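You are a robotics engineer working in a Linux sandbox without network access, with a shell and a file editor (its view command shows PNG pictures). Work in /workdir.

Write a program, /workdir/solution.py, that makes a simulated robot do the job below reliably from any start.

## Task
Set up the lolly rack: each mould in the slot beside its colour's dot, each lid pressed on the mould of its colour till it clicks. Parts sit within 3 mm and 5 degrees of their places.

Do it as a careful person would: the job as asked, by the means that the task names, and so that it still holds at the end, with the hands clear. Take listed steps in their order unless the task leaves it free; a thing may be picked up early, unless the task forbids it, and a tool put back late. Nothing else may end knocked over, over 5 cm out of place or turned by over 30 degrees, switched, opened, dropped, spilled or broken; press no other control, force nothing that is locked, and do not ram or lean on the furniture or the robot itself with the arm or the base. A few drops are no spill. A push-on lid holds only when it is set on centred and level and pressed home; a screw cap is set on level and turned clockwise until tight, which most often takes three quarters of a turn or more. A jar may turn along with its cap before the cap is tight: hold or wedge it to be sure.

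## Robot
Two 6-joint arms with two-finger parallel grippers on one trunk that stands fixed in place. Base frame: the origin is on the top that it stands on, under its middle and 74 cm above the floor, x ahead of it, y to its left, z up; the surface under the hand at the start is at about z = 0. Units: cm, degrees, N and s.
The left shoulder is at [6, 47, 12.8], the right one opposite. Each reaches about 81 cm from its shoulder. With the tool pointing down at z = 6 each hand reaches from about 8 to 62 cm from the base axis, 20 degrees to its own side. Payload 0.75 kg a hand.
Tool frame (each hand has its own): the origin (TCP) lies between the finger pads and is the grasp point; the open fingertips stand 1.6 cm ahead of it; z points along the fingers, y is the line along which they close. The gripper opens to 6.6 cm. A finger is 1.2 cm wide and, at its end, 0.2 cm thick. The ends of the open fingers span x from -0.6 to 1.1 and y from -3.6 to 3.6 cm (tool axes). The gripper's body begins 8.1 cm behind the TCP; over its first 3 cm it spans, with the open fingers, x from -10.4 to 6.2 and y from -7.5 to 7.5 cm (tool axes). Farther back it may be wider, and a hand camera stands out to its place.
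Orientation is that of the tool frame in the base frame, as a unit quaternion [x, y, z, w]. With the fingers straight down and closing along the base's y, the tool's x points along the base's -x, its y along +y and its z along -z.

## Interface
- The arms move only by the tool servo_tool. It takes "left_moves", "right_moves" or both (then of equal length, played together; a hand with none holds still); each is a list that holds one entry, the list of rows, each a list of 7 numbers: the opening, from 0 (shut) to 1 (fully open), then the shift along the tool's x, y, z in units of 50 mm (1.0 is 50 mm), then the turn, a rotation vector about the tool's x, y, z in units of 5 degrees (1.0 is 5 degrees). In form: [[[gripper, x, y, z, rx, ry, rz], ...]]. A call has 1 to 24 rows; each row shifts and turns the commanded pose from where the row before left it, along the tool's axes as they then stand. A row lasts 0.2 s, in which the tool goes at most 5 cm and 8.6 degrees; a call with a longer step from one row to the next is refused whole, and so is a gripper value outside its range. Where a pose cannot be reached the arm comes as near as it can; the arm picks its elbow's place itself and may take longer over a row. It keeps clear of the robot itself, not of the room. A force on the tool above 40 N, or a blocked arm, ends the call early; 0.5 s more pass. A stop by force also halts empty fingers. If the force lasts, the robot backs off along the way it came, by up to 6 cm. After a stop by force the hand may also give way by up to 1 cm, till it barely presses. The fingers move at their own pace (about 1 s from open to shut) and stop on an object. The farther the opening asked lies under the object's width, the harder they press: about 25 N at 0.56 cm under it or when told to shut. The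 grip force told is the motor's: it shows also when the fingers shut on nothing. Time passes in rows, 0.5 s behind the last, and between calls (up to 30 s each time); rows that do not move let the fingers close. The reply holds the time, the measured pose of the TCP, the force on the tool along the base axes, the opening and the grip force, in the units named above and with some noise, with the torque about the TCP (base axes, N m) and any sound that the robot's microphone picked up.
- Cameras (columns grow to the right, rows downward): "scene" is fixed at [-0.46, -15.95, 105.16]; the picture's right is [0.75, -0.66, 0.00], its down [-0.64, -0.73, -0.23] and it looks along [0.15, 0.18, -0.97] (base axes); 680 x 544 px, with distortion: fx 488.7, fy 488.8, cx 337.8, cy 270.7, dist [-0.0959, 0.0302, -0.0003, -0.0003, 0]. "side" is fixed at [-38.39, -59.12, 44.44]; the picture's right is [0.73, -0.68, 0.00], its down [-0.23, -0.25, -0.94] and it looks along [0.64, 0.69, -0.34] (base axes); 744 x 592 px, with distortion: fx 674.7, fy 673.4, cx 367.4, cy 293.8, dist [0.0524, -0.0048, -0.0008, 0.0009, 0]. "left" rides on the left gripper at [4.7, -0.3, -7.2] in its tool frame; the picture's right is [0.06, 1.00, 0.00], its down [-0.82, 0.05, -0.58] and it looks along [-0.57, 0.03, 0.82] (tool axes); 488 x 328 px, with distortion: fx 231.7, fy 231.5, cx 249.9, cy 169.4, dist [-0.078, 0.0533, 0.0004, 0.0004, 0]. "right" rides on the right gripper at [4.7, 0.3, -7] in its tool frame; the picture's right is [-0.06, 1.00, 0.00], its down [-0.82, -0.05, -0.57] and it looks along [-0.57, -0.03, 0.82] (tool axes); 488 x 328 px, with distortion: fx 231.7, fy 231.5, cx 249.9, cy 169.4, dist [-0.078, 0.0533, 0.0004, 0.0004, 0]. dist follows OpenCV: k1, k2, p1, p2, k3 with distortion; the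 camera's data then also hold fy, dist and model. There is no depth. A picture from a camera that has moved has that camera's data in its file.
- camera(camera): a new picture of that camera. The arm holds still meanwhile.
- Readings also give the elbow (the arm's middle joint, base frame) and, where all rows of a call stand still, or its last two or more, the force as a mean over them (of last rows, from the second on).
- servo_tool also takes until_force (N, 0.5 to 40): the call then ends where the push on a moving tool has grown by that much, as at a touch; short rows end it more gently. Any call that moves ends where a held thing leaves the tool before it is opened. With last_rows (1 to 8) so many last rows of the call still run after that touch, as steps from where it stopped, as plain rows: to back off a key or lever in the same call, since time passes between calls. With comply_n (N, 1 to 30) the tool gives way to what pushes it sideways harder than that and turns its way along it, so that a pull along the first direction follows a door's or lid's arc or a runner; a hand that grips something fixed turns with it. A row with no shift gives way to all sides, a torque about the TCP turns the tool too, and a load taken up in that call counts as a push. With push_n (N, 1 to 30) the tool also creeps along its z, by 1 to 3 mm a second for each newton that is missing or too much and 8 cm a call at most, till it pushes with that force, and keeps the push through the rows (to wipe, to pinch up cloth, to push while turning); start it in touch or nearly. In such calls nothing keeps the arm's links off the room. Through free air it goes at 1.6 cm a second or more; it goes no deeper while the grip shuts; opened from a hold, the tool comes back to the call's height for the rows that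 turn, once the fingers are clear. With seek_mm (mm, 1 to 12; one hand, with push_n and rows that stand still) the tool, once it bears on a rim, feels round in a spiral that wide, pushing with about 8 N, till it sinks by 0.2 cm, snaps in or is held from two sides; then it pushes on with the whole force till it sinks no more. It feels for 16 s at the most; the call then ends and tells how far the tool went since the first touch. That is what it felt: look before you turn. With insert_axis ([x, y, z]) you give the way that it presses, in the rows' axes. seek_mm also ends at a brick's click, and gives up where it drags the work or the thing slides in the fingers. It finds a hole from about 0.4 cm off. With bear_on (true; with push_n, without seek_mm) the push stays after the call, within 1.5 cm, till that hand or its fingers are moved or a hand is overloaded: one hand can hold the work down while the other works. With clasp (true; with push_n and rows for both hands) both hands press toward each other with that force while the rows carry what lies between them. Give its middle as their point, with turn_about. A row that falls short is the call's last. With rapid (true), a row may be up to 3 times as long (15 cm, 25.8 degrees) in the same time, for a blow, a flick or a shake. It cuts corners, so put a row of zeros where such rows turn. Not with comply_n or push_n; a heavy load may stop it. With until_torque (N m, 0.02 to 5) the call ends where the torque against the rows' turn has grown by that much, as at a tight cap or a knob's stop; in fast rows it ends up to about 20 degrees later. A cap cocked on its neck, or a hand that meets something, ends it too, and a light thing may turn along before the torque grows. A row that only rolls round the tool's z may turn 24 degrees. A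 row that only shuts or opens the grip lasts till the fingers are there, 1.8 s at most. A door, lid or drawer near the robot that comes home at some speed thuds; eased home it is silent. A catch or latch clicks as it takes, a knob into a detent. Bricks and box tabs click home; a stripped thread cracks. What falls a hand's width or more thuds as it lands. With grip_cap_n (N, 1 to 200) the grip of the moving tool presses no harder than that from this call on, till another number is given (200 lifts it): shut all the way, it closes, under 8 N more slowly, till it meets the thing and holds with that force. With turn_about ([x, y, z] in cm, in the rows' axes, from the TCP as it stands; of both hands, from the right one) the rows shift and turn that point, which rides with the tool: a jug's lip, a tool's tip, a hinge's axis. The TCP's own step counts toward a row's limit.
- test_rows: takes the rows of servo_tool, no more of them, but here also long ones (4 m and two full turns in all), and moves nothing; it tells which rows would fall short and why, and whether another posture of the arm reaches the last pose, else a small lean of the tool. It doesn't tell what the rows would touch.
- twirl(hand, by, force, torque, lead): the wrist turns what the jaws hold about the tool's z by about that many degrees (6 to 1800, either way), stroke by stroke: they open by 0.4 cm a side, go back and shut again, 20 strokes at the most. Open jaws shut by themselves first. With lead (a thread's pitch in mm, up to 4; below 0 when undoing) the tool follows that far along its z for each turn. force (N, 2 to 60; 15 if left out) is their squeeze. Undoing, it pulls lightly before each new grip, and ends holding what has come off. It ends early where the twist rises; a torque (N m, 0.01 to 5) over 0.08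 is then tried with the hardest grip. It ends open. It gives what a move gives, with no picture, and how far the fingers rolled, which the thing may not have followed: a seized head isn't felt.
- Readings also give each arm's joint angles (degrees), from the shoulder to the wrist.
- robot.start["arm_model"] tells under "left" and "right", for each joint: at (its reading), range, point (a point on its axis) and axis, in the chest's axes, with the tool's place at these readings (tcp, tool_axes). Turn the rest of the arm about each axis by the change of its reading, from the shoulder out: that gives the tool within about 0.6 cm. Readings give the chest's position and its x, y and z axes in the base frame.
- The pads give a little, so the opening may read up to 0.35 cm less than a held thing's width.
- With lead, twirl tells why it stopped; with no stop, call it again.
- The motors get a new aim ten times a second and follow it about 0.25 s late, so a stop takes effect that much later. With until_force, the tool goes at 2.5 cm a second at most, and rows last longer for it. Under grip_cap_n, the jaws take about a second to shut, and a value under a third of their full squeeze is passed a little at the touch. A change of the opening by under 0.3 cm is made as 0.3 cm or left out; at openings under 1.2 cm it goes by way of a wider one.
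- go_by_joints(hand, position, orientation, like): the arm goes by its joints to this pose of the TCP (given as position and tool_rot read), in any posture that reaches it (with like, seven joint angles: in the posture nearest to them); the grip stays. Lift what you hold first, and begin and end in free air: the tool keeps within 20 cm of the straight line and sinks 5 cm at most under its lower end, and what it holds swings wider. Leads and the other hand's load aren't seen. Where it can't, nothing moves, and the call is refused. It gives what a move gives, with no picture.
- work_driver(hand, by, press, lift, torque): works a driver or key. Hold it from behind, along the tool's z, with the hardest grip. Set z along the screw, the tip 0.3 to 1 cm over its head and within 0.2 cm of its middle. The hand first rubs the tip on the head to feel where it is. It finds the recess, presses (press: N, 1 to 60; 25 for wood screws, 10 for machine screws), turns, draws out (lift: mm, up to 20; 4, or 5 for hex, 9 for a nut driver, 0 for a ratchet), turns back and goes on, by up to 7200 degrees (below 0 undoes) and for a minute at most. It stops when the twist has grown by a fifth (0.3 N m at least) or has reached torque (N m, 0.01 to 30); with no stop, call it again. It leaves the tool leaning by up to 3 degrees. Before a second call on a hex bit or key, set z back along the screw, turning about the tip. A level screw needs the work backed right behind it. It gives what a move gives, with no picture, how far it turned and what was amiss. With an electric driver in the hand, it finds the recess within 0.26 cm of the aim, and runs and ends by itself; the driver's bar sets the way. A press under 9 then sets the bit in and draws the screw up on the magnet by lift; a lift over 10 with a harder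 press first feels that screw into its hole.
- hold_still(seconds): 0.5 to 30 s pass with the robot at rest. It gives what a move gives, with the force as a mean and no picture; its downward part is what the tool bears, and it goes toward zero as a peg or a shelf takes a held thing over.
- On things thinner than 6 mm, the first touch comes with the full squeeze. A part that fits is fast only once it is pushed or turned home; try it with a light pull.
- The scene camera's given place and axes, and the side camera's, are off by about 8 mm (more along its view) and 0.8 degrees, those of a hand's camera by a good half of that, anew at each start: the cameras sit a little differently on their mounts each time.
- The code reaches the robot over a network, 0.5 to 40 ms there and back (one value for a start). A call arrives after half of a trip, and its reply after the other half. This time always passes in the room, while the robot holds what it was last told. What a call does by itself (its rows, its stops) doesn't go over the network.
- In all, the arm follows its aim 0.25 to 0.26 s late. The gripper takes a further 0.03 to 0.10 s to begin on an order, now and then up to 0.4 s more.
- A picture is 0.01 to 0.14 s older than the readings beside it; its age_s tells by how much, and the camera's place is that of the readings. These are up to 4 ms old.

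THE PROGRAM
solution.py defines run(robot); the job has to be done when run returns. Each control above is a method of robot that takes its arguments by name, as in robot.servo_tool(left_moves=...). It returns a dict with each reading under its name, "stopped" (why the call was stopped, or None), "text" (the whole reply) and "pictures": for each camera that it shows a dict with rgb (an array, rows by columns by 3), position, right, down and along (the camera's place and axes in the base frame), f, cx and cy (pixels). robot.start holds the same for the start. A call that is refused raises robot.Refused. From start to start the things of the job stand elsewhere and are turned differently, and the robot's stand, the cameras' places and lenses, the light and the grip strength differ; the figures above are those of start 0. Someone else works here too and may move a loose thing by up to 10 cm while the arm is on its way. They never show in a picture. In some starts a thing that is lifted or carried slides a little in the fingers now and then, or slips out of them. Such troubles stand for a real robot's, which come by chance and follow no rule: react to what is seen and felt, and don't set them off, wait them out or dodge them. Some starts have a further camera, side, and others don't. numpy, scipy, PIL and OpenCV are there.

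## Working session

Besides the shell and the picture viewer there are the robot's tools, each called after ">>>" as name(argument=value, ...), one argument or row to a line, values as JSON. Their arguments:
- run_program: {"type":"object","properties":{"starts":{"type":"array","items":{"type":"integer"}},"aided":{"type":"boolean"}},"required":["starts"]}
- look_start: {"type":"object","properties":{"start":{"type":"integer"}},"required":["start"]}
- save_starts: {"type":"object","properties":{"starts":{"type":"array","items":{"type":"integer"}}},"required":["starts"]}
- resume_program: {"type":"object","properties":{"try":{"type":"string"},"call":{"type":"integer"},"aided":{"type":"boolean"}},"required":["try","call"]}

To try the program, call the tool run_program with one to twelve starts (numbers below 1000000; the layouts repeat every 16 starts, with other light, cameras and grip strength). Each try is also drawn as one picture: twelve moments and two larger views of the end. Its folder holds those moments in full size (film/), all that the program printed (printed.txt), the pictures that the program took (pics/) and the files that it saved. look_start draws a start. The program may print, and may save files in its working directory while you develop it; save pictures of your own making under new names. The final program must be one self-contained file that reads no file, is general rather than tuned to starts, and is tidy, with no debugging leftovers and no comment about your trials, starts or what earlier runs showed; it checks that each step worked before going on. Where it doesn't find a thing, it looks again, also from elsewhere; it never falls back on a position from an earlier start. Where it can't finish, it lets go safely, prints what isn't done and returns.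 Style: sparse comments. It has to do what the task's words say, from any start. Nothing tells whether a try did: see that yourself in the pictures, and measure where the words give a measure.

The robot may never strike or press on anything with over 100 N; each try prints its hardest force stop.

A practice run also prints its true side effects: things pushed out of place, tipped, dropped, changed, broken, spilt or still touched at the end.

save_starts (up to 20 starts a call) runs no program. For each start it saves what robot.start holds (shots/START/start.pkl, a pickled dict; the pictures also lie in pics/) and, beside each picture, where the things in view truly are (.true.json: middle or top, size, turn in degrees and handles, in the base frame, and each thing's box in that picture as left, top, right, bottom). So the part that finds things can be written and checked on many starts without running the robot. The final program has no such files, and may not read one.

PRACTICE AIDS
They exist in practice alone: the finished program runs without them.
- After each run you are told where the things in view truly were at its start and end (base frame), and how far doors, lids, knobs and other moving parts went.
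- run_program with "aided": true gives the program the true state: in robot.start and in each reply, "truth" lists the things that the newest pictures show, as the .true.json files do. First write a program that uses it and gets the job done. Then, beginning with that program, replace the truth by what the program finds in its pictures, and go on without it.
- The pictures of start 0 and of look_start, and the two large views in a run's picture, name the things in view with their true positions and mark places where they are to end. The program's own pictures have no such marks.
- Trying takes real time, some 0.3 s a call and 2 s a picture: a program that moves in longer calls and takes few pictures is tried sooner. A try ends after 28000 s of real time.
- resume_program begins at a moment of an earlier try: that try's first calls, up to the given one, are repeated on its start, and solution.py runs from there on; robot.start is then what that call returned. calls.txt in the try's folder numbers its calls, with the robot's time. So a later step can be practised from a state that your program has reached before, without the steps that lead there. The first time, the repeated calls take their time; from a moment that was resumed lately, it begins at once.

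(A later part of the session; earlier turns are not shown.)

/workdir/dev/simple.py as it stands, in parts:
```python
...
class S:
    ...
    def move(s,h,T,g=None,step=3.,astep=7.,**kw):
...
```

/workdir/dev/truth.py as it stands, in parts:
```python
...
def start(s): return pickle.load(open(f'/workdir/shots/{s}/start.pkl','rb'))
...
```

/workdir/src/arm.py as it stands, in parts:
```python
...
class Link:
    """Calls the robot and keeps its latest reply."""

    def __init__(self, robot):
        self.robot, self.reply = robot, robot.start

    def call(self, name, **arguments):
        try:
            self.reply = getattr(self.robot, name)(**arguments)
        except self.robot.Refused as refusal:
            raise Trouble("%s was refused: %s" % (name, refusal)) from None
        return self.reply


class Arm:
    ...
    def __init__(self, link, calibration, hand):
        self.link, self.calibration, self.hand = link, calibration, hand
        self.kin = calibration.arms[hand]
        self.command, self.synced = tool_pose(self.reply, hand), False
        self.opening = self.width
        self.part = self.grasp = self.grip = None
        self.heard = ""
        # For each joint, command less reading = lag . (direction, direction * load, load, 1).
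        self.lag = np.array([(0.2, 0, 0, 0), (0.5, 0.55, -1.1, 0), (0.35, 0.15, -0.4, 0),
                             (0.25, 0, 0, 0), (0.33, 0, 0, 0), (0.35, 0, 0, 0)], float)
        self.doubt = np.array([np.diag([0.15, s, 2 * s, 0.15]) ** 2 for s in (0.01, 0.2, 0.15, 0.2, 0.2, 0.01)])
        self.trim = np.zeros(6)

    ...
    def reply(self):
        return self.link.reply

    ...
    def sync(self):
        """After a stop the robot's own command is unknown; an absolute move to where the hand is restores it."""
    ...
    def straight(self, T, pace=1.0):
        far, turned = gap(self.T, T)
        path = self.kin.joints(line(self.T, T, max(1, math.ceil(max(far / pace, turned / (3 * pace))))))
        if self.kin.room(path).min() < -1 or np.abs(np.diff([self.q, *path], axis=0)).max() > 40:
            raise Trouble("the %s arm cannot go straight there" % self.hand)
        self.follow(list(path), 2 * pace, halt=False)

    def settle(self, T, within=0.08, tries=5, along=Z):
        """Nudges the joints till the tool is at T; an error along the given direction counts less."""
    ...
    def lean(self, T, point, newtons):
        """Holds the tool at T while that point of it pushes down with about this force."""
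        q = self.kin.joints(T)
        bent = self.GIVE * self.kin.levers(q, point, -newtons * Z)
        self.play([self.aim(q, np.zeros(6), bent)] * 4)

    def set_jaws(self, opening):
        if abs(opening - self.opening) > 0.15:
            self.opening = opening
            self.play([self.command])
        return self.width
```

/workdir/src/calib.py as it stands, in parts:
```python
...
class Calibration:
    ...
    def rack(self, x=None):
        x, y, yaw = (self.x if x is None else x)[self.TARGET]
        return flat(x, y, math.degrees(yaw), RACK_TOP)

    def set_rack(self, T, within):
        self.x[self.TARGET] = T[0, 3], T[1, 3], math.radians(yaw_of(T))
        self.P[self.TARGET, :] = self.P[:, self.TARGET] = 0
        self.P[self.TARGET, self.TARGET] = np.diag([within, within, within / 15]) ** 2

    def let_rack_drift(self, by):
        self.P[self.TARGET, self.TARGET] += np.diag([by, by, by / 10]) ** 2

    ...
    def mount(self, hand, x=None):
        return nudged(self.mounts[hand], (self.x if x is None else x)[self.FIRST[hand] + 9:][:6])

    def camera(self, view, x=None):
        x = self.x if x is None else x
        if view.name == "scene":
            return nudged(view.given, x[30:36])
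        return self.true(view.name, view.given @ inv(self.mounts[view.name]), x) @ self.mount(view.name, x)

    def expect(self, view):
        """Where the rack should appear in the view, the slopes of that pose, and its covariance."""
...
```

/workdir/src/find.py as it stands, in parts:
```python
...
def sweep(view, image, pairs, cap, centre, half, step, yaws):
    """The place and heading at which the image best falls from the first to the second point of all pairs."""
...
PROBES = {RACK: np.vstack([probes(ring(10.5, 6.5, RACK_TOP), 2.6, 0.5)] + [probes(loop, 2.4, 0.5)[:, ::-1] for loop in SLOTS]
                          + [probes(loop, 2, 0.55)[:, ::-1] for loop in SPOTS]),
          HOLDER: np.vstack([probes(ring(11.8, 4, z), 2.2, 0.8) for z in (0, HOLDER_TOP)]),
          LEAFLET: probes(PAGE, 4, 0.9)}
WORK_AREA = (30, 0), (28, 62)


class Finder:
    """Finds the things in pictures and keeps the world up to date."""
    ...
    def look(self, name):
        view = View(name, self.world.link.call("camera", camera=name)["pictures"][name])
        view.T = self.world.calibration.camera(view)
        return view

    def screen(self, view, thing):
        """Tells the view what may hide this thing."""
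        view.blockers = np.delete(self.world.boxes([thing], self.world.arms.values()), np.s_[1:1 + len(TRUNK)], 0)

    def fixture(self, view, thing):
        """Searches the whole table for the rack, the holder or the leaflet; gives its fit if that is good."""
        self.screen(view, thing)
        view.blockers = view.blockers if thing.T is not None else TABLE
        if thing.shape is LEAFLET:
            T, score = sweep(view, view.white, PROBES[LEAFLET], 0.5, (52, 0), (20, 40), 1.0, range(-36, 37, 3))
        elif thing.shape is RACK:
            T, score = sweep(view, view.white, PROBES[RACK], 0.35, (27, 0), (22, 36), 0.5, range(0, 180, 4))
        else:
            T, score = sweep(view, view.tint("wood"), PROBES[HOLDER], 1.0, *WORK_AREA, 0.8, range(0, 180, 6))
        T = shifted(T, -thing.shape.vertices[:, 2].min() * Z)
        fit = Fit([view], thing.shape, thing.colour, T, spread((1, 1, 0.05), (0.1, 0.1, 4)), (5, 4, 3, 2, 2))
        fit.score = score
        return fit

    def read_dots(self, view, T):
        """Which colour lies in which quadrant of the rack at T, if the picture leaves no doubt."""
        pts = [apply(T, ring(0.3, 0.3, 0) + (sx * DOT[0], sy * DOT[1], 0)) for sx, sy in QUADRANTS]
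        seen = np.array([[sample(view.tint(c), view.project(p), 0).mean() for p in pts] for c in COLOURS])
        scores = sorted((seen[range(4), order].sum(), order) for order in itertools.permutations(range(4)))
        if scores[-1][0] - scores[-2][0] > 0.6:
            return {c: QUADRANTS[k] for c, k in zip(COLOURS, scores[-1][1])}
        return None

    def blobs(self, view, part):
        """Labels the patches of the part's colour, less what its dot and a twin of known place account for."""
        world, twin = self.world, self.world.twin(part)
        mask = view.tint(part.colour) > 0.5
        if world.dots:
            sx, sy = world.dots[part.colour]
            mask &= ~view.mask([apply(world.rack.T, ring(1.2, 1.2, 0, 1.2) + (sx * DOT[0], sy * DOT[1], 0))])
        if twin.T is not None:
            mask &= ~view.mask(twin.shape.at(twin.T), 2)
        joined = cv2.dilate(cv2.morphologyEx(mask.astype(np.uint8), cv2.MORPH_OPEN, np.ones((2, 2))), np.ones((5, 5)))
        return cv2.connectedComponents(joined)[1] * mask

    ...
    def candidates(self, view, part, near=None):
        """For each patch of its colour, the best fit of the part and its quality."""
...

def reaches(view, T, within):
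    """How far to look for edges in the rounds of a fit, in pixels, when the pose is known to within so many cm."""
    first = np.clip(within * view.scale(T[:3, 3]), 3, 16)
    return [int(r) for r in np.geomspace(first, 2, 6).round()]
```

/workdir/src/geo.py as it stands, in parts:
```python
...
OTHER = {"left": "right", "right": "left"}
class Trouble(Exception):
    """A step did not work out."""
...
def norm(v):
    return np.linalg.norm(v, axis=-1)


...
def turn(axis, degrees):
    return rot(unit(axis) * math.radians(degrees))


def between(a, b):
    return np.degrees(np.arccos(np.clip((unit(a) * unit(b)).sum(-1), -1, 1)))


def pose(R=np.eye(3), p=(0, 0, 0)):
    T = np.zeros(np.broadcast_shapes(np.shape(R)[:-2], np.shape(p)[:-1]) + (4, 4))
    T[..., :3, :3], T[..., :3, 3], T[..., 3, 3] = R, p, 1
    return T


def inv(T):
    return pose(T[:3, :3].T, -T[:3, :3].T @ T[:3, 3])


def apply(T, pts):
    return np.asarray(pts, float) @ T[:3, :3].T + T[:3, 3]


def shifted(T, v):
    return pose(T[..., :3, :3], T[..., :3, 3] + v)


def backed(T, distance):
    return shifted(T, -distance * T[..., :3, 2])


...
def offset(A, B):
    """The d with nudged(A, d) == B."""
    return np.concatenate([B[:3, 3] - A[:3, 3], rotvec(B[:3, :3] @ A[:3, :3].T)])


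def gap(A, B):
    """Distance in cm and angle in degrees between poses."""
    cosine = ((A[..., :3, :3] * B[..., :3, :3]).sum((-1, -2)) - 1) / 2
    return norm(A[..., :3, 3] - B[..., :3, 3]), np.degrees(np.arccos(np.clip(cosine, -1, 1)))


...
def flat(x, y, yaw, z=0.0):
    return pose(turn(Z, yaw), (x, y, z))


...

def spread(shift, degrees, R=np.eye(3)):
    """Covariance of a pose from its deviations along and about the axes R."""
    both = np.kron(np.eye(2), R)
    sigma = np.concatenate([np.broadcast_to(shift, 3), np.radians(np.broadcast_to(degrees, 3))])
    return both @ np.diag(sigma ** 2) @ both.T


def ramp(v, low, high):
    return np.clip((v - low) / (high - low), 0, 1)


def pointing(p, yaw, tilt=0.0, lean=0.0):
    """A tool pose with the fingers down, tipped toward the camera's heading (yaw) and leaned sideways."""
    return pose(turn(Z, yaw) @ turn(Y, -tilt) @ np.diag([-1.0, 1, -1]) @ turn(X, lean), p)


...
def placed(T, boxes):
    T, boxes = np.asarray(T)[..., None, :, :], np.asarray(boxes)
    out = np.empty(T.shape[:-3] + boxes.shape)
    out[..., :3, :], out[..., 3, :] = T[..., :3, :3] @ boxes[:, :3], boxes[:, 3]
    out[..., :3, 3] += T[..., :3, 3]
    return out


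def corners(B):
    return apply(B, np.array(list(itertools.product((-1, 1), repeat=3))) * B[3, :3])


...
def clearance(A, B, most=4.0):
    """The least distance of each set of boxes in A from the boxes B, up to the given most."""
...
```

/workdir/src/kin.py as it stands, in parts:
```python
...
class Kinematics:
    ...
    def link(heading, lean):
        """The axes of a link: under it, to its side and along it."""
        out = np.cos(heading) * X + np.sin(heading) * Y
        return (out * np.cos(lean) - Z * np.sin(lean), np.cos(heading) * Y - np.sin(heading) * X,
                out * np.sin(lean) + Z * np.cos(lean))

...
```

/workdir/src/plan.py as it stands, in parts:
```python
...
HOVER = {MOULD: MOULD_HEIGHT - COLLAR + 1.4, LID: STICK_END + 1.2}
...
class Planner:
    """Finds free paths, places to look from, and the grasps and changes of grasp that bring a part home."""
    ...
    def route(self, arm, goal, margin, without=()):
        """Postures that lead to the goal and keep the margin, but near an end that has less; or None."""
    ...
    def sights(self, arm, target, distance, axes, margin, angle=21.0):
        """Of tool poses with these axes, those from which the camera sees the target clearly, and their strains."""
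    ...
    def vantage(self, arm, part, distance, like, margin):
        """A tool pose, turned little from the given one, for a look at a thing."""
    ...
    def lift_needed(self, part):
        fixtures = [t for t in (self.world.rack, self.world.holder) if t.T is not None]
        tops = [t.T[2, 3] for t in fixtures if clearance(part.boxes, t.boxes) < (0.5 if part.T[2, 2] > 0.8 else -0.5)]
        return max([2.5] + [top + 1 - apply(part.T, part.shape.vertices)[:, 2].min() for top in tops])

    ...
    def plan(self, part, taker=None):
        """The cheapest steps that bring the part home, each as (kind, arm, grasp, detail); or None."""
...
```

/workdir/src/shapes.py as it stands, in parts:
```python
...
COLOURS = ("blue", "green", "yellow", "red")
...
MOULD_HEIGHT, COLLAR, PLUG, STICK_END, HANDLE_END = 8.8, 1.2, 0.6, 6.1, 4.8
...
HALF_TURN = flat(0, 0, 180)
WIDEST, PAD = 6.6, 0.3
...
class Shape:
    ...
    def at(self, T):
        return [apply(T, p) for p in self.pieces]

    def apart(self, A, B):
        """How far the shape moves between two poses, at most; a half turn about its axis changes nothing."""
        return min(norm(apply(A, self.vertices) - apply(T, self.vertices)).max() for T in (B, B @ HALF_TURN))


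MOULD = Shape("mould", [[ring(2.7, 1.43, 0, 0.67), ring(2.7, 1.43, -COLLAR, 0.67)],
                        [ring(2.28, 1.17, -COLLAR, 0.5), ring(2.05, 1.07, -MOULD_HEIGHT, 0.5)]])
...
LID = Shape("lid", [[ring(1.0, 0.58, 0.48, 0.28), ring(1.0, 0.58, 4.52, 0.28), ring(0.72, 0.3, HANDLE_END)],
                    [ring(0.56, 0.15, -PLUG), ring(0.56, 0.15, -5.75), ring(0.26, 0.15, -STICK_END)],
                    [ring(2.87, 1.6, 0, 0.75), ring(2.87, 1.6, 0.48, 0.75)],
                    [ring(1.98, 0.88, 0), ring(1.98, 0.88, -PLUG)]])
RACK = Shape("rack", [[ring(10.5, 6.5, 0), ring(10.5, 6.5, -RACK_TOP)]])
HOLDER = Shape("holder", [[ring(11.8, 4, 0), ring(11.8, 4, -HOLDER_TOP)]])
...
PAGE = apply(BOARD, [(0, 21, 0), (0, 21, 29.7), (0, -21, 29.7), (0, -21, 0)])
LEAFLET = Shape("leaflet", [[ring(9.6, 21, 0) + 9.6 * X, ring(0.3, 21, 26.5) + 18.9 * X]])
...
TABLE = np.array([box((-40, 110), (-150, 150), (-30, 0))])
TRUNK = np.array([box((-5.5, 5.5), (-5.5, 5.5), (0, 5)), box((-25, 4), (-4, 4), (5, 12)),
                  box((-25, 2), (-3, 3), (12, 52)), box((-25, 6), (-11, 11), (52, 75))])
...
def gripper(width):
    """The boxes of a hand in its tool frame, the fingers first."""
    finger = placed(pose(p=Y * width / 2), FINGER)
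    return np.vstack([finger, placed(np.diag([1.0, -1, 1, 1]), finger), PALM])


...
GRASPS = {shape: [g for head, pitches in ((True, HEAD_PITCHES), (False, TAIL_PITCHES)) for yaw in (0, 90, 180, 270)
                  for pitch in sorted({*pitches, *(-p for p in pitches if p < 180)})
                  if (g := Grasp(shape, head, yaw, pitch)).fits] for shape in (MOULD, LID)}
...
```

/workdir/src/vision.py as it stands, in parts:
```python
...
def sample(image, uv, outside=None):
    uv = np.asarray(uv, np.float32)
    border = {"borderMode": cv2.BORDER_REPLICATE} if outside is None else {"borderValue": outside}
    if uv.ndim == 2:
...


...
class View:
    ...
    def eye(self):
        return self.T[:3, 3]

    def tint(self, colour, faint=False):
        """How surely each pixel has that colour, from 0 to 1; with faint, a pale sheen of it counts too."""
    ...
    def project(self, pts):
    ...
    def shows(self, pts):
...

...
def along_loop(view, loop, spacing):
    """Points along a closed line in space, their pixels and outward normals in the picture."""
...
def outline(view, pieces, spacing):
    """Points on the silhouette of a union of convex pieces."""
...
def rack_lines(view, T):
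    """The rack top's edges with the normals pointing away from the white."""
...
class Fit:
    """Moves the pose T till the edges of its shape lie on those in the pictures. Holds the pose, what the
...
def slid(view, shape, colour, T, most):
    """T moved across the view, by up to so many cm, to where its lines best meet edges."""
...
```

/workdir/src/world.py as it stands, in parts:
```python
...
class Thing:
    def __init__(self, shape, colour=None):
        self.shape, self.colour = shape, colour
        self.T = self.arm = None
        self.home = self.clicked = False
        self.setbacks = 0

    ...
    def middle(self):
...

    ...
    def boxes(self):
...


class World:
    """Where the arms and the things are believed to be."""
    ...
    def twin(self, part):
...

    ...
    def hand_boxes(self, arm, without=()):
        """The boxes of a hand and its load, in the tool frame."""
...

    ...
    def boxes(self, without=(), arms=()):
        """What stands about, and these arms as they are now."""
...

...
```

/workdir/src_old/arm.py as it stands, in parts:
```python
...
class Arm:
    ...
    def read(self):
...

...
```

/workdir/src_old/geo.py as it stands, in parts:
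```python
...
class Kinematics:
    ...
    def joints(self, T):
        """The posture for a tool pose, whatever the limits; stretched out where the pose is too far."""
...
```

```bash
cd /workdir; grep -h -i "heard" -r runs/*/printed.txt | sort | uniq -c | cut -c1-250 | head; python3 - <<'E'
s=open('src/geo.py').read()
a=s.index('def spread('); b=s.index('def ramp(')
s=s[:a]+'''def spread(shift, degrees, R=np.eye(3), lever=np.zeros(3)):
    """Covariance of a pose from its deviations along and about the axes R; the lever leads from the pivot to it."""
    both = np.block([[R, np.cross(R.T, lever).T], [0 * R, R]])
    sigma = np.concatenate([np.broadcast_to(shift, 3), np.radians(np.broadcast_to(degrees, 3))])
    return both @ np.diag(sigma ** 2) @ both.T


'''+s[b:]
open('src/geo.py','w').write(s)

s=open('src/find.py').read()
a=s.index('    def fixture('); b=s.index('    def read_dots(')
s=s[:a]+'''    def search_fixture(self, view, thing):
        """Searches the table for the rack, the holder or the leaflet."""
        if thing.shape is LEAFLET:
            T, score = sweep(view, view.white, PROBES[LEAFLET], 0.5, (52, 0), (20, 40), 1.0, range(-36, 37, 3))
        elif thing.shape is RACK:
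            T, score = sweep(view, view.white, PROBES[RACK], 0.35, (27, 0), (22, 36), 0.5, range(0, 180, 4))
        else:
            T, score = sweep(view, view.tint("wood"), PROBES[HOLDER], 1.0, *WORK_AREA, 0.8, range(0, 180, 6))
        T = shifted(T, -thing.shape.vertices[:, 2].min() * Z)
        self.screen(view, thing, *(p for p in self.world.parts if p.home))
        fit = Fit([view], thing.shape, thing.colour, T, spread((1, 1, 0.05), (0.1, 0.1, 4)), reaches(view, T, 1.0))
        return fit.T if score > 0.17 and fit.share > 0.3 else None

    def see_fixture(self, view, thing, within):
        """Corrects the place of the holder or the leaflet; tells whether it is about where it was."""
        self.screen(view, thing)
        fit = Fit([view], thing.shape, thing.colour, thing.T, spread((within, within, 0.1), (0.3, 0.3, 2 * within)),
                  reaches(view, pose(p=thing.middle), 2 * within))
        if fit.share > 0.45 and fit.matched > 15:
            thing.T = fit.T
        return thing.T is fit.T

    def see_rack(self, view):
        """Fits the rack where it is expected and calibrates by it; tells whether that worked."""
        world, calibration = self.world, self.world.calibration
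        T, _, doubt = calibration.expect(view)
        world.rack.T, doubt = T, doubt + spread(0.2, 0.4)
        self.screen(view, world.rack)
        within = math.sqrt(doubt.diagonal()[:3].max())
        world.rack.T = slid(view, RACK, None, T, 3 * within + 0.5)
        self.screen(view, world.rack)
        fit = Fit([view], RACK, None, world.rack.T, doubt, reaches(view, T, 0.4 + 0.3 * within), T)
        if fit.share < 0.55 or fit.matched < 25 or not calibration.see_rack(view, fit):
            world.rack.T = calibration.rack()
            return False
        seen, view.T = inv(view.T) @ fit.T, calibration.camera(view)
        world.rack.T = view.T @ seen
        return True

    def find_rack(self, view):
        """Looks for the rack where it was, and failing that everywhere."""
        world = self.world
        if world.rack.T is not None and self.see_rack(view):
            return True
        T = self.search_fixture(view, world.rack)
        if T is None:
            return False
        if world.rack.T is not None and gap(T, world.rack.T)[1] > 90:
            T = T @ HALF_TURN
        world.dots = self.read_dots(view, T) or world.dots
        world.calibration.set_rack(T, 3.0)
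        return self.see_rack(view)

'''+s[b:]
s=s.replace('''    def screen(self, view, thing):
        """Tells the view what may hide this thing."""
        view.blockers = np.delete(self.world.boxes([thing], self.world.arms.values()), np.s_[1:1 + len(TRUNK)], 0)
''','''    def screen(self, view, *things):
        """Tells the view what may hide these things."""
        view.blockers = np.delete(self.world.boxes(things, self.world.arms.values()), np.s_[1:1 + len(TRUNK)], 0)
''')
s=s.replace('''        if world.dots:
            sx, sy = world.dots[part.colour]
''','''        if world.dots and world.rack.T is not None:
            sx, sy = world.dots[part.colour]
''')
a=s.index('def reaches(')
reach=s[a:]; s=s[:a].rstrip()+'''

    def follow(self, view, part, prior, within, starts=None):
        """The quality and the pose of the best fit of a part that has moved by so many cm at most."""
        self.screen(view, part)
        labels, options = self.blobs(view, part), []
        for T in starts or [part.T]:
            T = slid(view, part.shape, part.colour, T, within) if within else T
            fit = Fit([view], part.shape, part.colour, T, prior, reaches(view, T, 0.5), part.T)
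            options.append((self.quality(view, part, fit, labels), fit.T))
        return max(options, key=lambda option: option[0])

    def locate(self, view, part):
        """Finds a loose part in a close picture, also if it has been moved; gives the quality."""
        options = [(quality, T) for quality, _, T in self.candidates(view, part, None if part.T is None else part.middle)]
        if part.T is not None:
            options.append(self.follow(view, part, spread((1, 1, 0.25), (3, 3, 8)), 2.5))
        quality, T = max(options, key=lambda option: option[0], default=(0, None))
        if quality > 0.3:
            kept, part.T = part.T, T
            freer = self.follow(view, part, spread((1, 1, 0.6), 12), 0)
            quality, T = freer if freer[0] > quality + 0.06 else (quality, T)
            part.T = T if quality > SEEN else kept
        return quality

    def refresh_around(self, view, part):
        """Corrects the places of the part's neighbours."""
        world = self.world
        for thing in world.things():
            if thing is part or thing.arm or thing.home or clearance(thing.boxes, part.boxes, 12) >= 12:
                continue
            if thing in (world.holder, world.leaflet):
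                self.see_fixture(view, thing, 0.5)
            elif thing is world.rack:
                self.see_rack(view)
            else:
                quality, T = self.follow(view, thing, spread((0.7, 0.7, 0.2), (2, 2, 5)), 1.5)
                thing.T = T if quality > SEEN else thing.T

    def see_held(self, view, arm):
        """Measures how the part sits in the fingers, where it can only slide and pivot between the pads."""
        part, tool = arm.part, arm.T
        part.T = tool @ arm.grip
        pad = apply(tool, PAD * X + 0.5 * Z)
        axes = tool[:3, :3], part.T[:3, 3] - pad
        quality, T = self.follow(view, part, spread((0.2, 0.2, 0.2), (1.2, 2.5, 1.2), *axes), 0)
        if quality < 0.8:
            starts = [pose(p=pad) @ pose(turn(tool[:3, 1], angle)) @ shifted(part.T, slide * tool[:3, 2] - pad)
                      for angle in (0, -12, 12, -25, 25, -42, 42, -65, 65, -90, 90) for slide in (0, 0.8)]
            loose = self.follow(view, part, spread((1.0, 0.25, 1.0), (2.5, 40, 2.5), *axes), 1.0, starts)
            quality, T = loose if loose[0] > quality + 0.05 else (quality, T)
        if quality > 0.4:
            arm.hold(part, inv(tool) @ T)
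        return quality

    def covers(self, view, part):
        """How much of what should be seen of a part has its colour; None if too little can be seen."""
        self.screen(view, part)
        pts = apply(part.T, part.shape.points)
        pts = pts[view.shows(pts)]
        return sample(view.tint(part.colour), view.project(pts)).mean() if len(pts) > 5 else None

    def survey(self):
        """Brings all places up to date from the scene camera."""
        world, view = self.world, self.look("scene")
        self.find_rack(view)
        for thing in (world.leaflet, world.holder):
            if thing.T is None or not self.see_fixture(view, thing, 0.5):
                T = self.search_fixture(view, thing)
                thing.T = thing.T if T is None else T
        for colour in COLOURS:
            self.survey_colour(view, [p for p in (world.moulds[colour], world.lids[colour]) if not p.arm and not p.home])
        return view

    def survey_colour(self, view, parts):
        """Shares the patches of one colour out between its loose parts."""
        before = {part: part.T for part in parts}
        for part in parts:
            part.T = None
        while parts:
            options = [(quality, T, part) for part in parts for quality, _, T in self.candidates(view, part)]
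            for part in parts:
                if before[part] is not None:
                    part.T = before[part]
                    quality, T = self.follow(view, part, spread((0.7, 0.7, 0.1), (1, 1, 3)), 1.5)
                    options.append((quality + 0.15 * (quality > 0.2), T, part))
                    part.T = None
            quality, T, part = max(options, key=lambda option: option[0], default=(0, None, None))
            if quality < 0.25:
                break
            part.T = T
            parts.remove(part)
'''
s=s.replace('WORK_AREA = (30, 0), (28, 62)\n','WORK_AREA = (30, 0), (28, 62)\nSEEN = 0.55\n')
open('src/find.py','w').write(s)
open('src/vision.py','a').write('\n\n'+reach)

s=open('src/arm.py').read()
s+='''
    def hold(self, part, grip):
        """Notes that the part sits at this pose in the tool frame, and which grasp is nearest to that."""
        def unlike(grasp):
            far, turned = gap(grasp.T, inv(grip))
            return far + turned / 10
        self.part, self.grip, self.grasp, part.arm = part, grip, min(GRASPS[part.shape], key=unlike), self

    def let_go(self):
        if self.part.arm is self:
            self.part.arm = None
        self.part = self.grasp = self.grip = None
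'''
open('src/arm.py','w').write(s)
E
cat > src/job.py <<'E'
from find import *

MOST_SETBACKS = 7


class Job:
    def __init__(self, robot):
        self.world = World(robot)
        self.planner, self.finder = Planner(self.world), Finder(self.world)
        self.arms = list(self.world.arms.values())

    def go(self, arm, T, margin=3.0):
        goal = arm.kin.joints(T)
        if np.abs(goal - arm.q).max() < 2:
            return
        for share in (1, 1, 0.6, 0.3):
            if path := self.planner.route(arm, goal, share * margin):
                return arm.follow(path)
        raise Trouble("the %s arm has no free way" % arm.hand)

    def park(self, *arms):
        for arm in arms:
            x, y, _ = arm.kin.shoulder
            self.go(arm, pointing((x + 19, y + math.copysign(5, y), 32), 0), 5)

    def other(self, arm):
        return self.world.arms[OTHER[arm.hand]]

    def calibrate(self, arm):
        """Looks at the rack from unlike postures."""
        world, random = self.world, self.planner.random
        self.park(self.other(arm))
        axes = np.array([pointing(0 * X, *angles)[:3, :3] for angles in random.uniform((-150, -25, -35), (150, 40, 35), (500, 3))])
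        visited, seen = [], 0
        for _ in range(10):
            poses, strain = self.planner.sights(arm, world.rack.T[:3, 3], random.uniform(23, 30), axes, 6 if seen else 9, 14)
            if not len(poses):
                continue
            postures = arm.kin.joints(poses)
            novelty = np.min([norm((postures - q) * (1, 1, 1, 1, 1, 0.5)) for q in visited], 0) if visited else 0
            best = np.argmax(novelty / 40 - strain - between(poses[:, :3, 2], -Z) / (60 if seen else 15))
            visited.append(postures[best])
            self.go(arm, poses[best], 6)
            view = self.finder.look(arm.hand)
            if self.finder.see_rack(view) or (len(visited) - seen > 1 and self.finder.find_rack(view)):
                seen += 1
                world.dots = world.dots or self.finder.read_dots(view, world.rack.T)
            if seen == 6:
                break
        if seen < 3:
            raise Trouble("the %s hand's camera does not find the rack" % arm.hand)
        arm.calibrated = True

    def scan(self, found, start):
        """Looks over the table with the hands' cameras, outward from a place, till found says yes to a view."""
        spots = sorted(itertools.product((10, 28, 46), (-48, -29, -10, 10, 29, 48), (3,)), key=lambda spot: norm(spot - start))
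        axes = np.array([pointing(0 * X, yaw, tilt)[:3, :3] for yaw in range(-150, 151, 30) for tilt in (0, 15, 30, 45)])
        for spot in map(np.array, spots):
            arm = self.world.arms["left" if spot[1] > 0 else "right"]
            self.park(self.other(arm))
            poses, strain = self.planner.sights(arm, spot, 33, axes, 6, 14)
            if len(poses) and not arm.part:
                self.go(arm, poses[np.argmin(strain + between(poses[:, :3, 2], -Z) / 15)], 5)
                if found(self.finder.look(arm.hand)):
                    return True
        return False

    def inspect(self, arm, part, like):
        """Finds a loose part and its neighbours with the hand's camera."""
        arm.set_jaws(WIDEST)
        quality = 0
        for distance, yaw in ((21, 0), (27, 50), (21, -50)):
            T = self.planner.vantage(arm, part, distance, pose(turn(Z, yaw)) @ like, 3.5)
            if T is None:
                continue
            self.go(arm, T)
            view, before = self.finder.look(arm.hand), part.middle
            quality = self.finder.locate(view, part)
            self.finder.refresh_around(view, part)
            if quality > 0.75 and norm(part.middle - before) < 4:
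                break
        if quality < SEEN:
            part.unseen += 1
            raise Trouble("it is not where it was")

    def take(self, arm, part, relative, grasp):
        """Closes in on a part under the camera's eye and shuts the fingers on it."""
        giver, within = part.arm, 2.0
        arm.set_jaws(grasp.opening)
        self.go(arm, backed(part.T @ relative, 7), 2.0)
        for distance, tolerance in ((7, 0.7), (2.6, 0.15), (0, 0.25)):
            for attempt in range(4):
                if distance < 7 or attempt:
                    arm.straight(backed(part.T @ relative, distance))
                    arm.settle(backed(part.T @ relative, distance), 0.1, 3, arm.T[:3, 2])
                view = self.finder.look(arm.hand)
                prior = spread(within / 2, 4 if giver else (2, 2, 4))
                quality, T = self.finder.follow(view, part, prior, within)
                if quality < 0.45:
                    raise Trouble("it was lost from sight")
                part.T, within = T, 0.7
                if giver:
                    giver.grip = inv(giver.T) @ T
                far, turned = gap(arm.T, backed(T @ relative, distance))
                if far < tolerance * (1 + attempt / 2) and turned < 2.5 + attempt:
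                    break
            else:
                raise Trouble("the hand does not line up with it")
            if distance == 7 and not giver:
                self.finder.refresh_around(view, part)
                way = np.array([backed(part.T @ relative, d) for d in (0, 1.5, 3.5)])
                if clearance(placed(way, gripper(grasp.opening)), self.world.boxes([part])[1:]).min() < -0.2:
                    raise Trouble("something is in the fingers' way")
        grip = inv(arm.T) @ part.T @ relative @ inv(grasp.T)
        if not -0.5 < arm.set_jaws(0) - grasp.width < 0.3:
            arm.set_jaws(grasp.opening)
            raise Trouble("the fingers did not close on it as they should")
        arm.hold(part, grip)

    def check_grip(self, arm, view=None):
        if self.finder.see_held(view or self.finder.look(arm.hand), arm) < 0.4:
            raise Trouble("it cannot be made out in the fingers")

    def pick(self, part, arm, grasp, roll):
        self.park(self.other(arm))
        self.inspect(arm, part, part.T @ flat(0, 0, roll) @ grasp.T)
        steps = self.planner.plan(part, arm)
        if not steps:
            raise Trouble("the %s hand cannot get at it" % arm.hand)
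        _, _, grasp, roll = steps[0]
        lift = self.planner.lift_needed(part)
        self.take(arm, part, flat(0, 0, roll) @ grasp.T, grasp)
        self.raise_hand(arm, lift)
        self.check_grip(arm)

    def raise_hand(self, arm, least, wanted=11.0):
        """Lifts the hand by the least height, and on till all that it carries is at the wanted one, if it can."""
        lowest = min(corners(B)[:, 2].min() for B in placed(arm.T, self.world.hand_boxes(arm)))
        heights = [h for h in np.linspace(least, max(least, wanted - lowest), 4) if np.isfinite(arm.kin.strain(shifted(arm.T, h * Z)))]
        arm.straight(shifted(arm.T, max(heights, default=least) * Z), 1.3)

    def release(self, arm):
        arm.set_jaws(arm.grasp.opening)
        self.world.things()
        arm.let_go()

    def hand_over(self, part, taker, grasp, place):
        giver = part.arm
        self.park(taker)
        self.go(giver, place @ inv(giver.grip))
        self.check_grip(giver)
        self.take(taker, part, grasp.T, grasp)
        self.release(giver)
        giver.straight(backed(giver.T, 7), 1.5)
        self.check_grip(taker)
        self.park(giver)

    def set_down(self, part, taker, grasp, place):
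        arm = part.arm
        self.park(self.other(arm))
        self.go(arm, shifted(place, 6 * Z) @ inv(arm.grip))
        self.check_grip(arm)
        T = place @ inv(arm.grip)
        arm.straight(shifted(T, 0.8 * Z))
        arm.settle(shifted(T, 0.8 * Z), 0.15, 2)
        arm.straight(shifted(T, -0.2 * Z), 0.3)
        self.release(arm)
        part.T = place
        arm.straight(backed(arm.T, 3.5))
        self.raise_hand(arm, 2)

    def line_up(self, arm, part, seat, height):
        """Holds the part that high over its seat, as seen by the hand's camera."""
        for attempt in range(5):
            view = self.finder.look(arm.hand)
            if not self.finder.see_rack(view):
                raise Trouble("the rack is not where it was")
            self.check_grip(arm, view)
            wanted = shifted(seat(), height * Z)
            lower = part.shape.vertices[part.shape.vertices[:, 2] < 0.1]
            miss = apply(arm.T @ arm.grip, lower) - apply(wanted, lower)
            if norm(miss[:, :2]).max() < 0.12 + 0.03 * attempt and abs(miss[:, 2].mean()) < 0.3:
                return
            arm.straight(wanted @ inv(arm.grip))
            arm.settle(wanted @ inv(arm.grip), 0.05)
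        raise Trouble("it does not line up with its seat")

    def lower(self, arm, seat, heights):
        """Goes down in steps and gives up as soon as the hand stays behind."""
        for height in heights:
            T = shifted(seat, height * Z) @ inv(arm.grip)
            arm.straight(T, 0.5)
            if arm.T[2, 3] - T[2, 3] > 0.5:
                raise Trouble("it catches on the way in")

    def press(self, arm, seat):
        """Pushes the lid down ever harder till it clicks."""
        arm.heard, clicked = "", False
        for newtons in range(5, 50, 4):
            height = (arm.T @ arm.grip)[2, 3] - seat[2, 3]
            if clicked or (newtons > 10 and height > 0.7) or (newtons > 20 and norm(arm.force) > 34):
                break
            arm.lean(shifted(seat, min(height, 0.6) * Z) @ inv(arm.grip), arm.grip[:3, 3], newtons)
            clicked = "snap" in arm.heard or "click" in arm.heard
        arm.lean(arm.T, arm.grip[:3, 3], 0)
        if not clicked:
            raise Trouble("it did not click")

    def fit(self, part, arm, grasp, flipped):
        world = self.world

        def seat():
            return world.seat(part.colour) @ (HALF_TURN if flipped else np.eye(4))

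        self.park(self.other(arm))
        self.go(arm, shifted(seat(), (HOVER[part.shape] + 0.5) * Z) @ inv(arm.grip), 2.0)
        if part.shape is MOULD:
            self.line_up(arm, part, seat, MOULD_HEIGHT - COLLAR + 0.7)
            fingers = placed(seat() @ inv(arm.grip), gripper(arm.width))
            last = max(0.2, world.rack.T[2, 3] + 0.15 - min(corners(B)[:, 2].min() for B in fingers))
            self.lower(arm, seat(), (7.2, 6.5, 4.5, 2 + last / 2, last))
        else:
            self.line_up(arm, part, seat, STICK_END + 0.8)
            self.lower(arm, seat(), (5.4, 4.5, PLUG + 0.6))
            self.line_up(arm, part, seat, PLUG + 0.6)
            self.lower(arm, seat(), (0.5,))
            self.press(arm, seat())
        self.release(arm)
        part.home = True
        world.calibration.let_rack_drift(0.15)
        self.raise_hand(arm, 5.5)
        self.check_home(self.finder.look(arm.hand), part)

    def check_home(self, view, part):
        if self.finder.see_rack(view):
            self.world.things()
            quality, T = self.finder.follow(view, part, spread(0.4, 3), 0)
            if quality < 0.4 or part.shape.apart(T, part.T) > 1.0:
                part.home = False
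                raise Trouble("it does not sit in its place")

    def recover(self):
        """After a setback: sees what the hands still hold and draws them back."""
        for arm in self.arms:
            if arm.part and (arm.part.arm is not arm or arm.width < arm.grasp.width - 0.6 or arm.width < 0.03):
                self.release(arm)
        self.world.calibration.let_rack_drift(0.3)
        for arm in sorted(self.arms, key=lambda arm: arm.part is not None):
            try:
                around = self.world.boxes([arm.part], [self.other(arm)])
                if clearance(placed(arm.T, self.world.hand_boxes(arm)), around) < 3:
                    if arm.part:
                        self.raise_hand(arm, self.planner.lift_needed(arm.part))
                    else:
                        arm.straight(backed(arm.T, 5))
            except Trouble as trouble:
                print("While drawing back:", trouble)
            arm.sync()

    def prepare(self):
        world = self.world
        self.park(*sorted(self.arms, key=lambda arm: arm.part is not None))
        self.finder.survey()
        if world.rack.T is None and not self.scan(self.finder.find_rack, 28 * X):
            raise Trouble("the rack is nowhere to be seen")
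        if not all(arm.calibrated for arm in self.arms):
            for arm in self.arms:
                if not arm.calibrated:
                    self.calibrate(arm)
            self.park(*self.arms)
            self.finder.survey()
        if not world.dots:
            raise Trouble("the rack's dots cannot be told apart")

    def bring_home(self, part):
        """Tells whether there was a way to try."""
        self.prepare()
        if not part.arm and (part.T is None or part.unseen > 1):
            last = self.world.holder if part.T is None and part.shape is LID else part
            start, part.T, part.unseen = 28 * X if last.T is None else last.middle, None, 0
            if not self.scan(lambda view: self.finder.locate(view, part) > SEEN, start):
                part.setbacks += 2
                raise Trouble("it is nowhere to be seen")
        actions = {"pick": self.pick, "hand over": self.hand_over, "set down": self.set_down, "fit": self.fit}
        taker = None
        for _ in range(10):
            steps = self.planner.plan(part, taker)
            if not steps:
                return False
            kind, taker, grasp, detail = steps[0]
            actions[kind](part, taker, grasp, detail)
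            if part.home:
                return True
        raise Trouble("the changes of grasp lead nowhere")

    def run(self):
        world = self.world
        for arm in self.arms:
            arm.sync()
        waiting = []
        while True:
            todo = [p for p in world.parts if not p.home and p.setbacks < MOST_SETBACKS and (p.shape is MOULD or world.twin(p).home)]
            if not todo:
                break
            part = min(todo, key=lambda p: (not p.arm, p.shape is LID, waiting.count(p)))
            try:
                if self.bring_home(part):
                    print("The %s is in place." % part)
                    waiting = []
                else:
                    waiting.append(part)
                    part.setbacks += 1
            except Trouble as trouble:
                print("Setback with the %s: %s." % (part, trouble))
                part.setbacks += 1
                self.recover()
        self.park(*self.arms)


def run(robot):
    Job(robot).run()
E
sed -i 's/        self.setbacks = 0/        self.setbacks = self.unseen = 0/; s/self.home = self.clicked = False/self.home = False/' src/world.py
sed -i 's/        self.heard = ""/        self.heard, self.calibrated = "", False/' src/arm.py
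cat > dev/harness.py <<'E'
"""Development wrapper: logs the steps and saves overlays."""
import sys,time,pickle,os,functools,traceback
sys.path[:0]=['/workdir/src','/workdir/dev']
import job,find,vision
from job import *
from dv import draw,true_pose
np.set_printoptions(suppress=True,linewidth=200,precision=2)
S={'calls':0,'job':None,'view':None,'marks':[],'n':0}
def P(*a): print('[%d %.0fs]'%(S['calls'],S['job'].world.link.reply.get('clock',0)),*a,flush=True)
def deg(d): return np.r_[d[:3],np.degrees(d[3:])]
def flush():
    v=S['view']
    if v is not None and S['marks']:
        k=2 if v.name!='scene' else 1
        im=cv2.resize(np.clip(v.rgb*1.15,0,255).astype(np.uint8),None,fx=k,fy=k,interpolation=cv2.INTER_CUBIC)
        for uv,shown in S['marks']:
            for p,s in zip(uv,shown):
                if abs(p).max()<2000: cv2.circle(im,tuple(((p+.5)*k-.5).round().astype(int)),k-1,(255,0,255) if s else (0,255,255),-1)
        os.makedirs('ov',exist_ok=True); cv2.imwrite('ov/%03d_%s.jpg'%(v.call,v.name),im[...,::-1],[1,88])
    S['marks']=[]
def mark(v,shape,T):
    if v is not S['view']: return
    pts,uv,n=rack_lines(v,T) if shape is RACK else along_loop(v,apply(T,PAGE),5) if shape is LEAFLET else outline(v,shape.at(T),3)
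    S['marks'].append((uv,v.shows(pts)))
def wrap(cls,name,after=None,before=None):
    f=getattr(cls,name)
    @functools.wraps(f)
    def g(self,*a,**k):
        c=before(self,*a,**k) if before else None
        r=f(self,*a,**k)
        if after: after(self,r,c,*a,**k)
        return r
    setattr(cls,name,g)
def gname(g): return '%s%s%d'%('H' if g.head else 'T','x' if g.across else 'y',g.pitch)
def after_call(s,r,c,name,**k):
    if r.get('stopped'): P('   STOPPED',r['stopped'])
    for l in r['text'].splitlines():
        if l.startswith('heard'): P('   ',l)
def before_call(s,name,**k): S['calls']+=1
wrap(Link,'call',after_call,before_call)
def state():
    W=S['job'].world
    return dict(x=W.calibration.x.copy(),P=W.calibration.P.copy(),dots=W.dots,reply={k:v for k,v in W.link.reply.items() if k!='truth'},
        things=[(None if t.T is None else t.T.copy(),t.home,t.arm and t.arm.hand) for t in (W.rack,W.holder,W.leaflet,*W.parts)],
        grips={h:a.grip for h,a in W.arms.items()})
def after_look(s,v,c,name):
    flush(); S['view']=v; v.call=S['calls']
    os.makedirs('st',exist_ok=True); pickle.dump(state(),open('st/%03d.pkl'%v.call,'wb'))
wrap(Finder,'look',after_look)
LF={}
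_init=Fit.__init__
def finit(self,*a,**k): _init(self,*a,**k); LF['f']=self
Fit.__init__=finit
def after_rack(s,r,c,v):
    f=LF['f']; mark(v,RACK,s.world.rack.T if r else f.T)
    P('   rack',v.name,r,'share %.2f n %d'%(f.share,f.matched),'moved',deg(offset(c,f.T)))
wrap(Finder,'see_rack',after_rack,lambda s,v:s.world.calibration.expect(v)[0])
def after_fix(s,r,c,v,t,w): mark(v,t.shape,t.T); (v.name!='scene' or not r) and P('  ',t.shape.name,r,'share %.2f'%LF['f'].share,deg(offset(c,t.T)))
wrap(Finder,'see_fixture',after_fix,lambda s,v,t,w:t.T.copy())
def after_follow(s,r,c,v,p,*a,**k):
    if sys._getframe(2).f_code.co_name in('take','check_home','refresh_around'):
        mark(v,p.shape,r[1]); P('   see',p,'q %.2f'%r[0],deg(offset(c,r[1])))
wrap(Finder,'follow',after_follow,lambda s,v,p,*a,**k:p.T.copy())
def after_loc(s,r,c,v,p):
    if p.T is not None: mark(v,p.shape,p.T)
    P('   locate',p,'q %.2f'%r,p.T is not None and (p.middle,round(between(p.T[:3,2],Z))),c is not None and p.T is not None and round(p.shape.apart(c,p.T),2))
wrap(Finder,'locate',after_loc,lambda s,v,p:p.T)
def after_held(s,r,c,v,a):
    mark(v,a.part.shape,a.T@a.grip); P('   held',a.part,'q %.2f'%r,'w %.2f'%a.width,'change',deg(offset(c,a.grip)),'vs',gname(a.grasp),deg(offset(inv(a.grasp.T),a.grip)))
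wrap(Finder,'see_held',after_held,lambda s,v,a:a.grip.copy())
def after_survey(s,v,c):
    W=s.world; v.blockers=TABLE
    for t in W.things():
        if t is not W.rack: mark(v,t.shape,t.T)
    P('survey',' '.join('%s%s:%s'%(p.colour[0],p.shape.name[0],'?' if p.T is None else '%.0f,%.0f/%d'%(*p.middle[:2],between(p.T[:3,2],Z))) for p in W.parts if not p.home),[t.shape.name for t in (W.rack,W.holder,W.leaflet) if t.T is None] or '')
wrap(Finder,'survey',after_survey)
def after_plan(s,r,c,p,t=None): P('plan',p,r and ' > '.join('%s %s %s%s'%(k,a.hand[0].upper(),gname(g),' roll%d'%d if k=='pick' and d else '') if k!='fit' else 'fit' for k,a,g,d in r))
wrap(Planner,'plan',after_plan)
wrap(Arm,'set_jaws',lambda s,r,c,o: o==0 and P('   shut %.2f'%r))
def after_lean(s,r,c,T,pt,n): P('   lean',n,'F',s.force,'off',deg(offset(T,s.T)),'h %.2f'%((s.T@s.grip)[2,3]-S['job'].world.seat(s.part.colour)[2,3]))
wrap(Arm,'lean',after_lean)
def after_straight(s,r,c,T,*a,**k):
    if sys._getframe(2).f_code.co_name in('lower','set_down'): P('   down z %.1f'%T[2,3],'F',s.force,'off',deg(offset(T,s.T)))
wrap(Arm,'straight',after_straight)
def run(robot):
    pickle.dump({k:v for k,v in robot.start.items()},open('start.pkl','wb'))
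    t=time.time(); S['job']=J=Job(robot)
    try: J.run()
    finally:
        flush(); P('END real %.0fs cpu %.0fs'%(time.time()-t,time.process_time()),'setbacks',sum(p.setbacks for p in J.world.parts))
E
cat > solution.py <<'E'
import sys; sys.path[:0]=['/workdir/src','/workdir/dev']
from harness import run
E
python3 -c "import solution"
```

```text
      1 20 None [ 0.03  0.04  0.08  0.03 -0.01  0.  ] clock: 136.9 | right_position: [25.52, 1.76, 12.55] | right_tool_rot: [-0.64, 0.768, 0.005, 0.035] | right_ft_force: [-0.2, -2.0, 20.8] | right_mean force: [-0.02, -1.01, 19.62] | right_wrist_torq
```

>>> run_program(
  starts=[3],
)

```text
start 3: the program crashed; ended at 8 s after 5 calls; force stops 0; side effects: none; picture: runs/011_start3/film.png
truly, at the start (base frame, cm): lolly rack middle [24.0, 5.9, 4.1], turned -103.0 degrees; red mould middle [28.3, 36.0, 4.4], turned -100.0 degrees; yellow mould middle [31.1, 24.1, 4.4], turned -26.0 degrees; green mould middle [22.5, 25.4, 4.4], turned -98.0 degrees; blue mould middle [20.2, 34.2, 4.4], turned 100.0 degrees; red lid middle [15.8, -26.1, 6.8], turned -89.0 degrees; yellow lid middle [18.9, -11.9, 1.8], turned 107.0 degrees; green lid middle [29.7, -20.4, 1.8], turned -108.0 degrees; blue lid middle [9.8, -26.2, 6.8], turned -89.0 degrees; leaflet middle [50.3, 9.1, 13.3], turned -81.0 degrees; lid holder middle [12.8, -26.1, 3.4], turned -89.0 degrees
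truly, at the end (base frame, cm): lolly rack middle [24.0, 5.9, 4.1], turned -103.0 degrees; red mould middle [28.3, 36.0, 4.4], turned -100.0 degrees; yellow mould middle [31.1, 24.1, 4.4], turned -26.0 degrees; green mould middle [22.5, 25.4, 4.4], turned -98.0 degrees; blue mould middle [20.2, 34.2, 4.4], turned 100.0 degrees; red lid middle [15.8, -26.1, 6.8], turned -89.0 degrees; yellow lid middle [18.9, -11.9, 1.8], turned 107.0 degrees; green lid middle [29.7, -20.4, 1.8], turned -108.0 degrees; blue lid middle [9.8, -26.2, 6.8], turned -89.0 degrees; lid holder middle [12.8, -26.1, 3.4], turned -89.0 degrees
last):
  File "<frozen runpy>", line 203, in _run_module_as_main
  File "<frozen runpy>", line 88, in _run_code
  File "/workdir/dev/harness.py", line 88, in run
    try: J.run()
         ~~~~~^^
  File "/workdir/src/job.py", line 307, in run
    if self.bring_home(part):
       ~~~~~~~~~~~~~~~^^^^^^
  File "/workdir/src/job.py", line 277, in bring_home
    self.prepare()
    ~~~~~~~~~~~~^^
  File "/workdir/src/job.py", line 263, in prepare
    self.finder.survey()
    ~~~~~~~~~~~~~~~~~~^^
  File "/workdir/dev/harness.py", line 30, in g
    r=f(self,*a,**k)
  File "/workdir/src/find.py", line 265, in survey
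    self.find_rack(view)
    ~~~~~~~~~~~~~~^^^^^^
  File "/workdir/src/find.py", line 104, in find_rack
    T = self.search_fixture(view, world.rack)
  File "/workdir/src/find.py", line 69, in search_fixture
    self.screen(view, thing, *(p for p in self.world.parts if p.home))
    ~~~~~~~~~~~^^^^^^^^^^^^^^^^^^^^^^^^^^^^^^^^^^^^^^^^^^^^^^^^^^^^^^^
  File "/workdir/src/find.py", line 58, in screen
    view.blockers = np.delete(self.world.boxes(things, self.world.arms.values()), np.s_[1:1 + len(TRUNK)], 0)
                              ~~~~~~~~~~~~~~~~^^^^^^^^^^^^^^^^^^^^^^^^^^^^^^^^^^
  File "/workdir/src/world.py", line 62, in boxes
    return np.vstack([TABLE, TRUNK, *(t.boxes for t in self.things() if t not in without and not t.arm),
                     ^^^^^^^^^^^^^^^^^^^^^^^^^^^^^^^^^^^^^^^^^^^^^^^^^^^^^^^^^^^^^^^^^^^^^^^^^^^^^^^^^^^
                      *(self.arm_boxes(arm, arm.q, self.hand_boxes(arm, without)) for arm in arms)])
                      ^^^^^^^^^^^^^^^^^^^^^^^^^^^^^^^^^^^^^^^^^^^^^^^^^^^^^^^^^^^^^^^^^^^^^^^^^^^^^
  File "/workdir/src/world.py", line 63, in <genexpr>
    *(self.arm_boxes(arm, arm.q, self.hand_boxes(arm, without)) for arm in arms)])
                          ^^^^^
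  File "/workdir/src/arm.py", line 54, in q
    return self.kin.joints(self.T)
                           ^^^^^^
  File "/workdir/src/arm.py", line 50, in T
    return self.calibration.true(self.hand, tool_pose(self.reply, self.hand))
                                            ~~~~~~~~~^^^^^^^^^^^^^^^^^^^^^^^
  File "/workdir/src/kin.py", line 5, in tool_pose
    return pose(Rotation.from_quat(reply[hand + "_tool_rot"]).as_matrix(), reply[hand + "_position"])
                                   ~~~~~^^^^^^^^^^^^^^^^^^^^
KeyError: 'left_tool_rot'
```

```bash
cd /workdir; python3 - <<'E'
s=open('src/arm.py').read()
s=s.replace('''    """Calls the robot and keeps its latest reply."""
''','''    """Calls the robot and keeps the reply to the latest move."""
''').replace('''            self.reply = getattr(self.robot, name)(**arguments)
        except self.robot.Refused as refusal:
            raise Trouble("%s was refused: %s" % (name, refusal)) from None
        return self.reply
''','''            reply = getattr(self.robot, name)(**arguments)
        except self.robot.Refused as refusal:
            raise Trouble("%s was refused: %s" % (name, refusal)) from None
        self.reply = self.reply if name == "camera" else reply
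        return reply
''')
open('src/arm.py','w').write(s)
s=open('dev/harness.py').read()
s=s.replace('''    flush(); S['view']=v; v.call=S['calls']
''','''    flush(); S['view']=v; v.call=S['calls']
    if name!='scene':
        W=s.world; d=deg(offset(W.arms[name].T@W.calibration.mount(name),v.T))
        if norm(d[:3])>0.04: P('   creep',d)
''')
s=s.replace('''    if r.get('stopped')''','''    for t in r.get('truth') or []: TR[t['name']]=(S['calls'],t)
    if r.get('stopped')''').replace("def P(*a)","TR={}\ndef tru(p):\n    c,t=TR.get(str(p),(-1,None))\n    return 'true %s yaw %s tilt %s'%(t['centre'],t['yaw'],t['tilt']) if c==S['calls'] else ''\ndef P(*a)")
s=s.replace("round(p.shape.apart(c,p.T),2))","round(p.shape.apart(c,p.T),2),tru(p))").replace("'q %.2f'%r[0],deg(offset(c,r[1])))","'q %.2f'%r[0],deg(offset(c,r[1])),tru(p) if sys._getframe(2).f_code.co_name=='check_home' else '')").replace("deg(offset(inv(a.grasp.T),a.grip)))","deg(offset(inv(a.grasp.T),a.grip)),tru(a.part))")
open('dev/harness.py','w').write(s)
E
```

```text
(no output)
```

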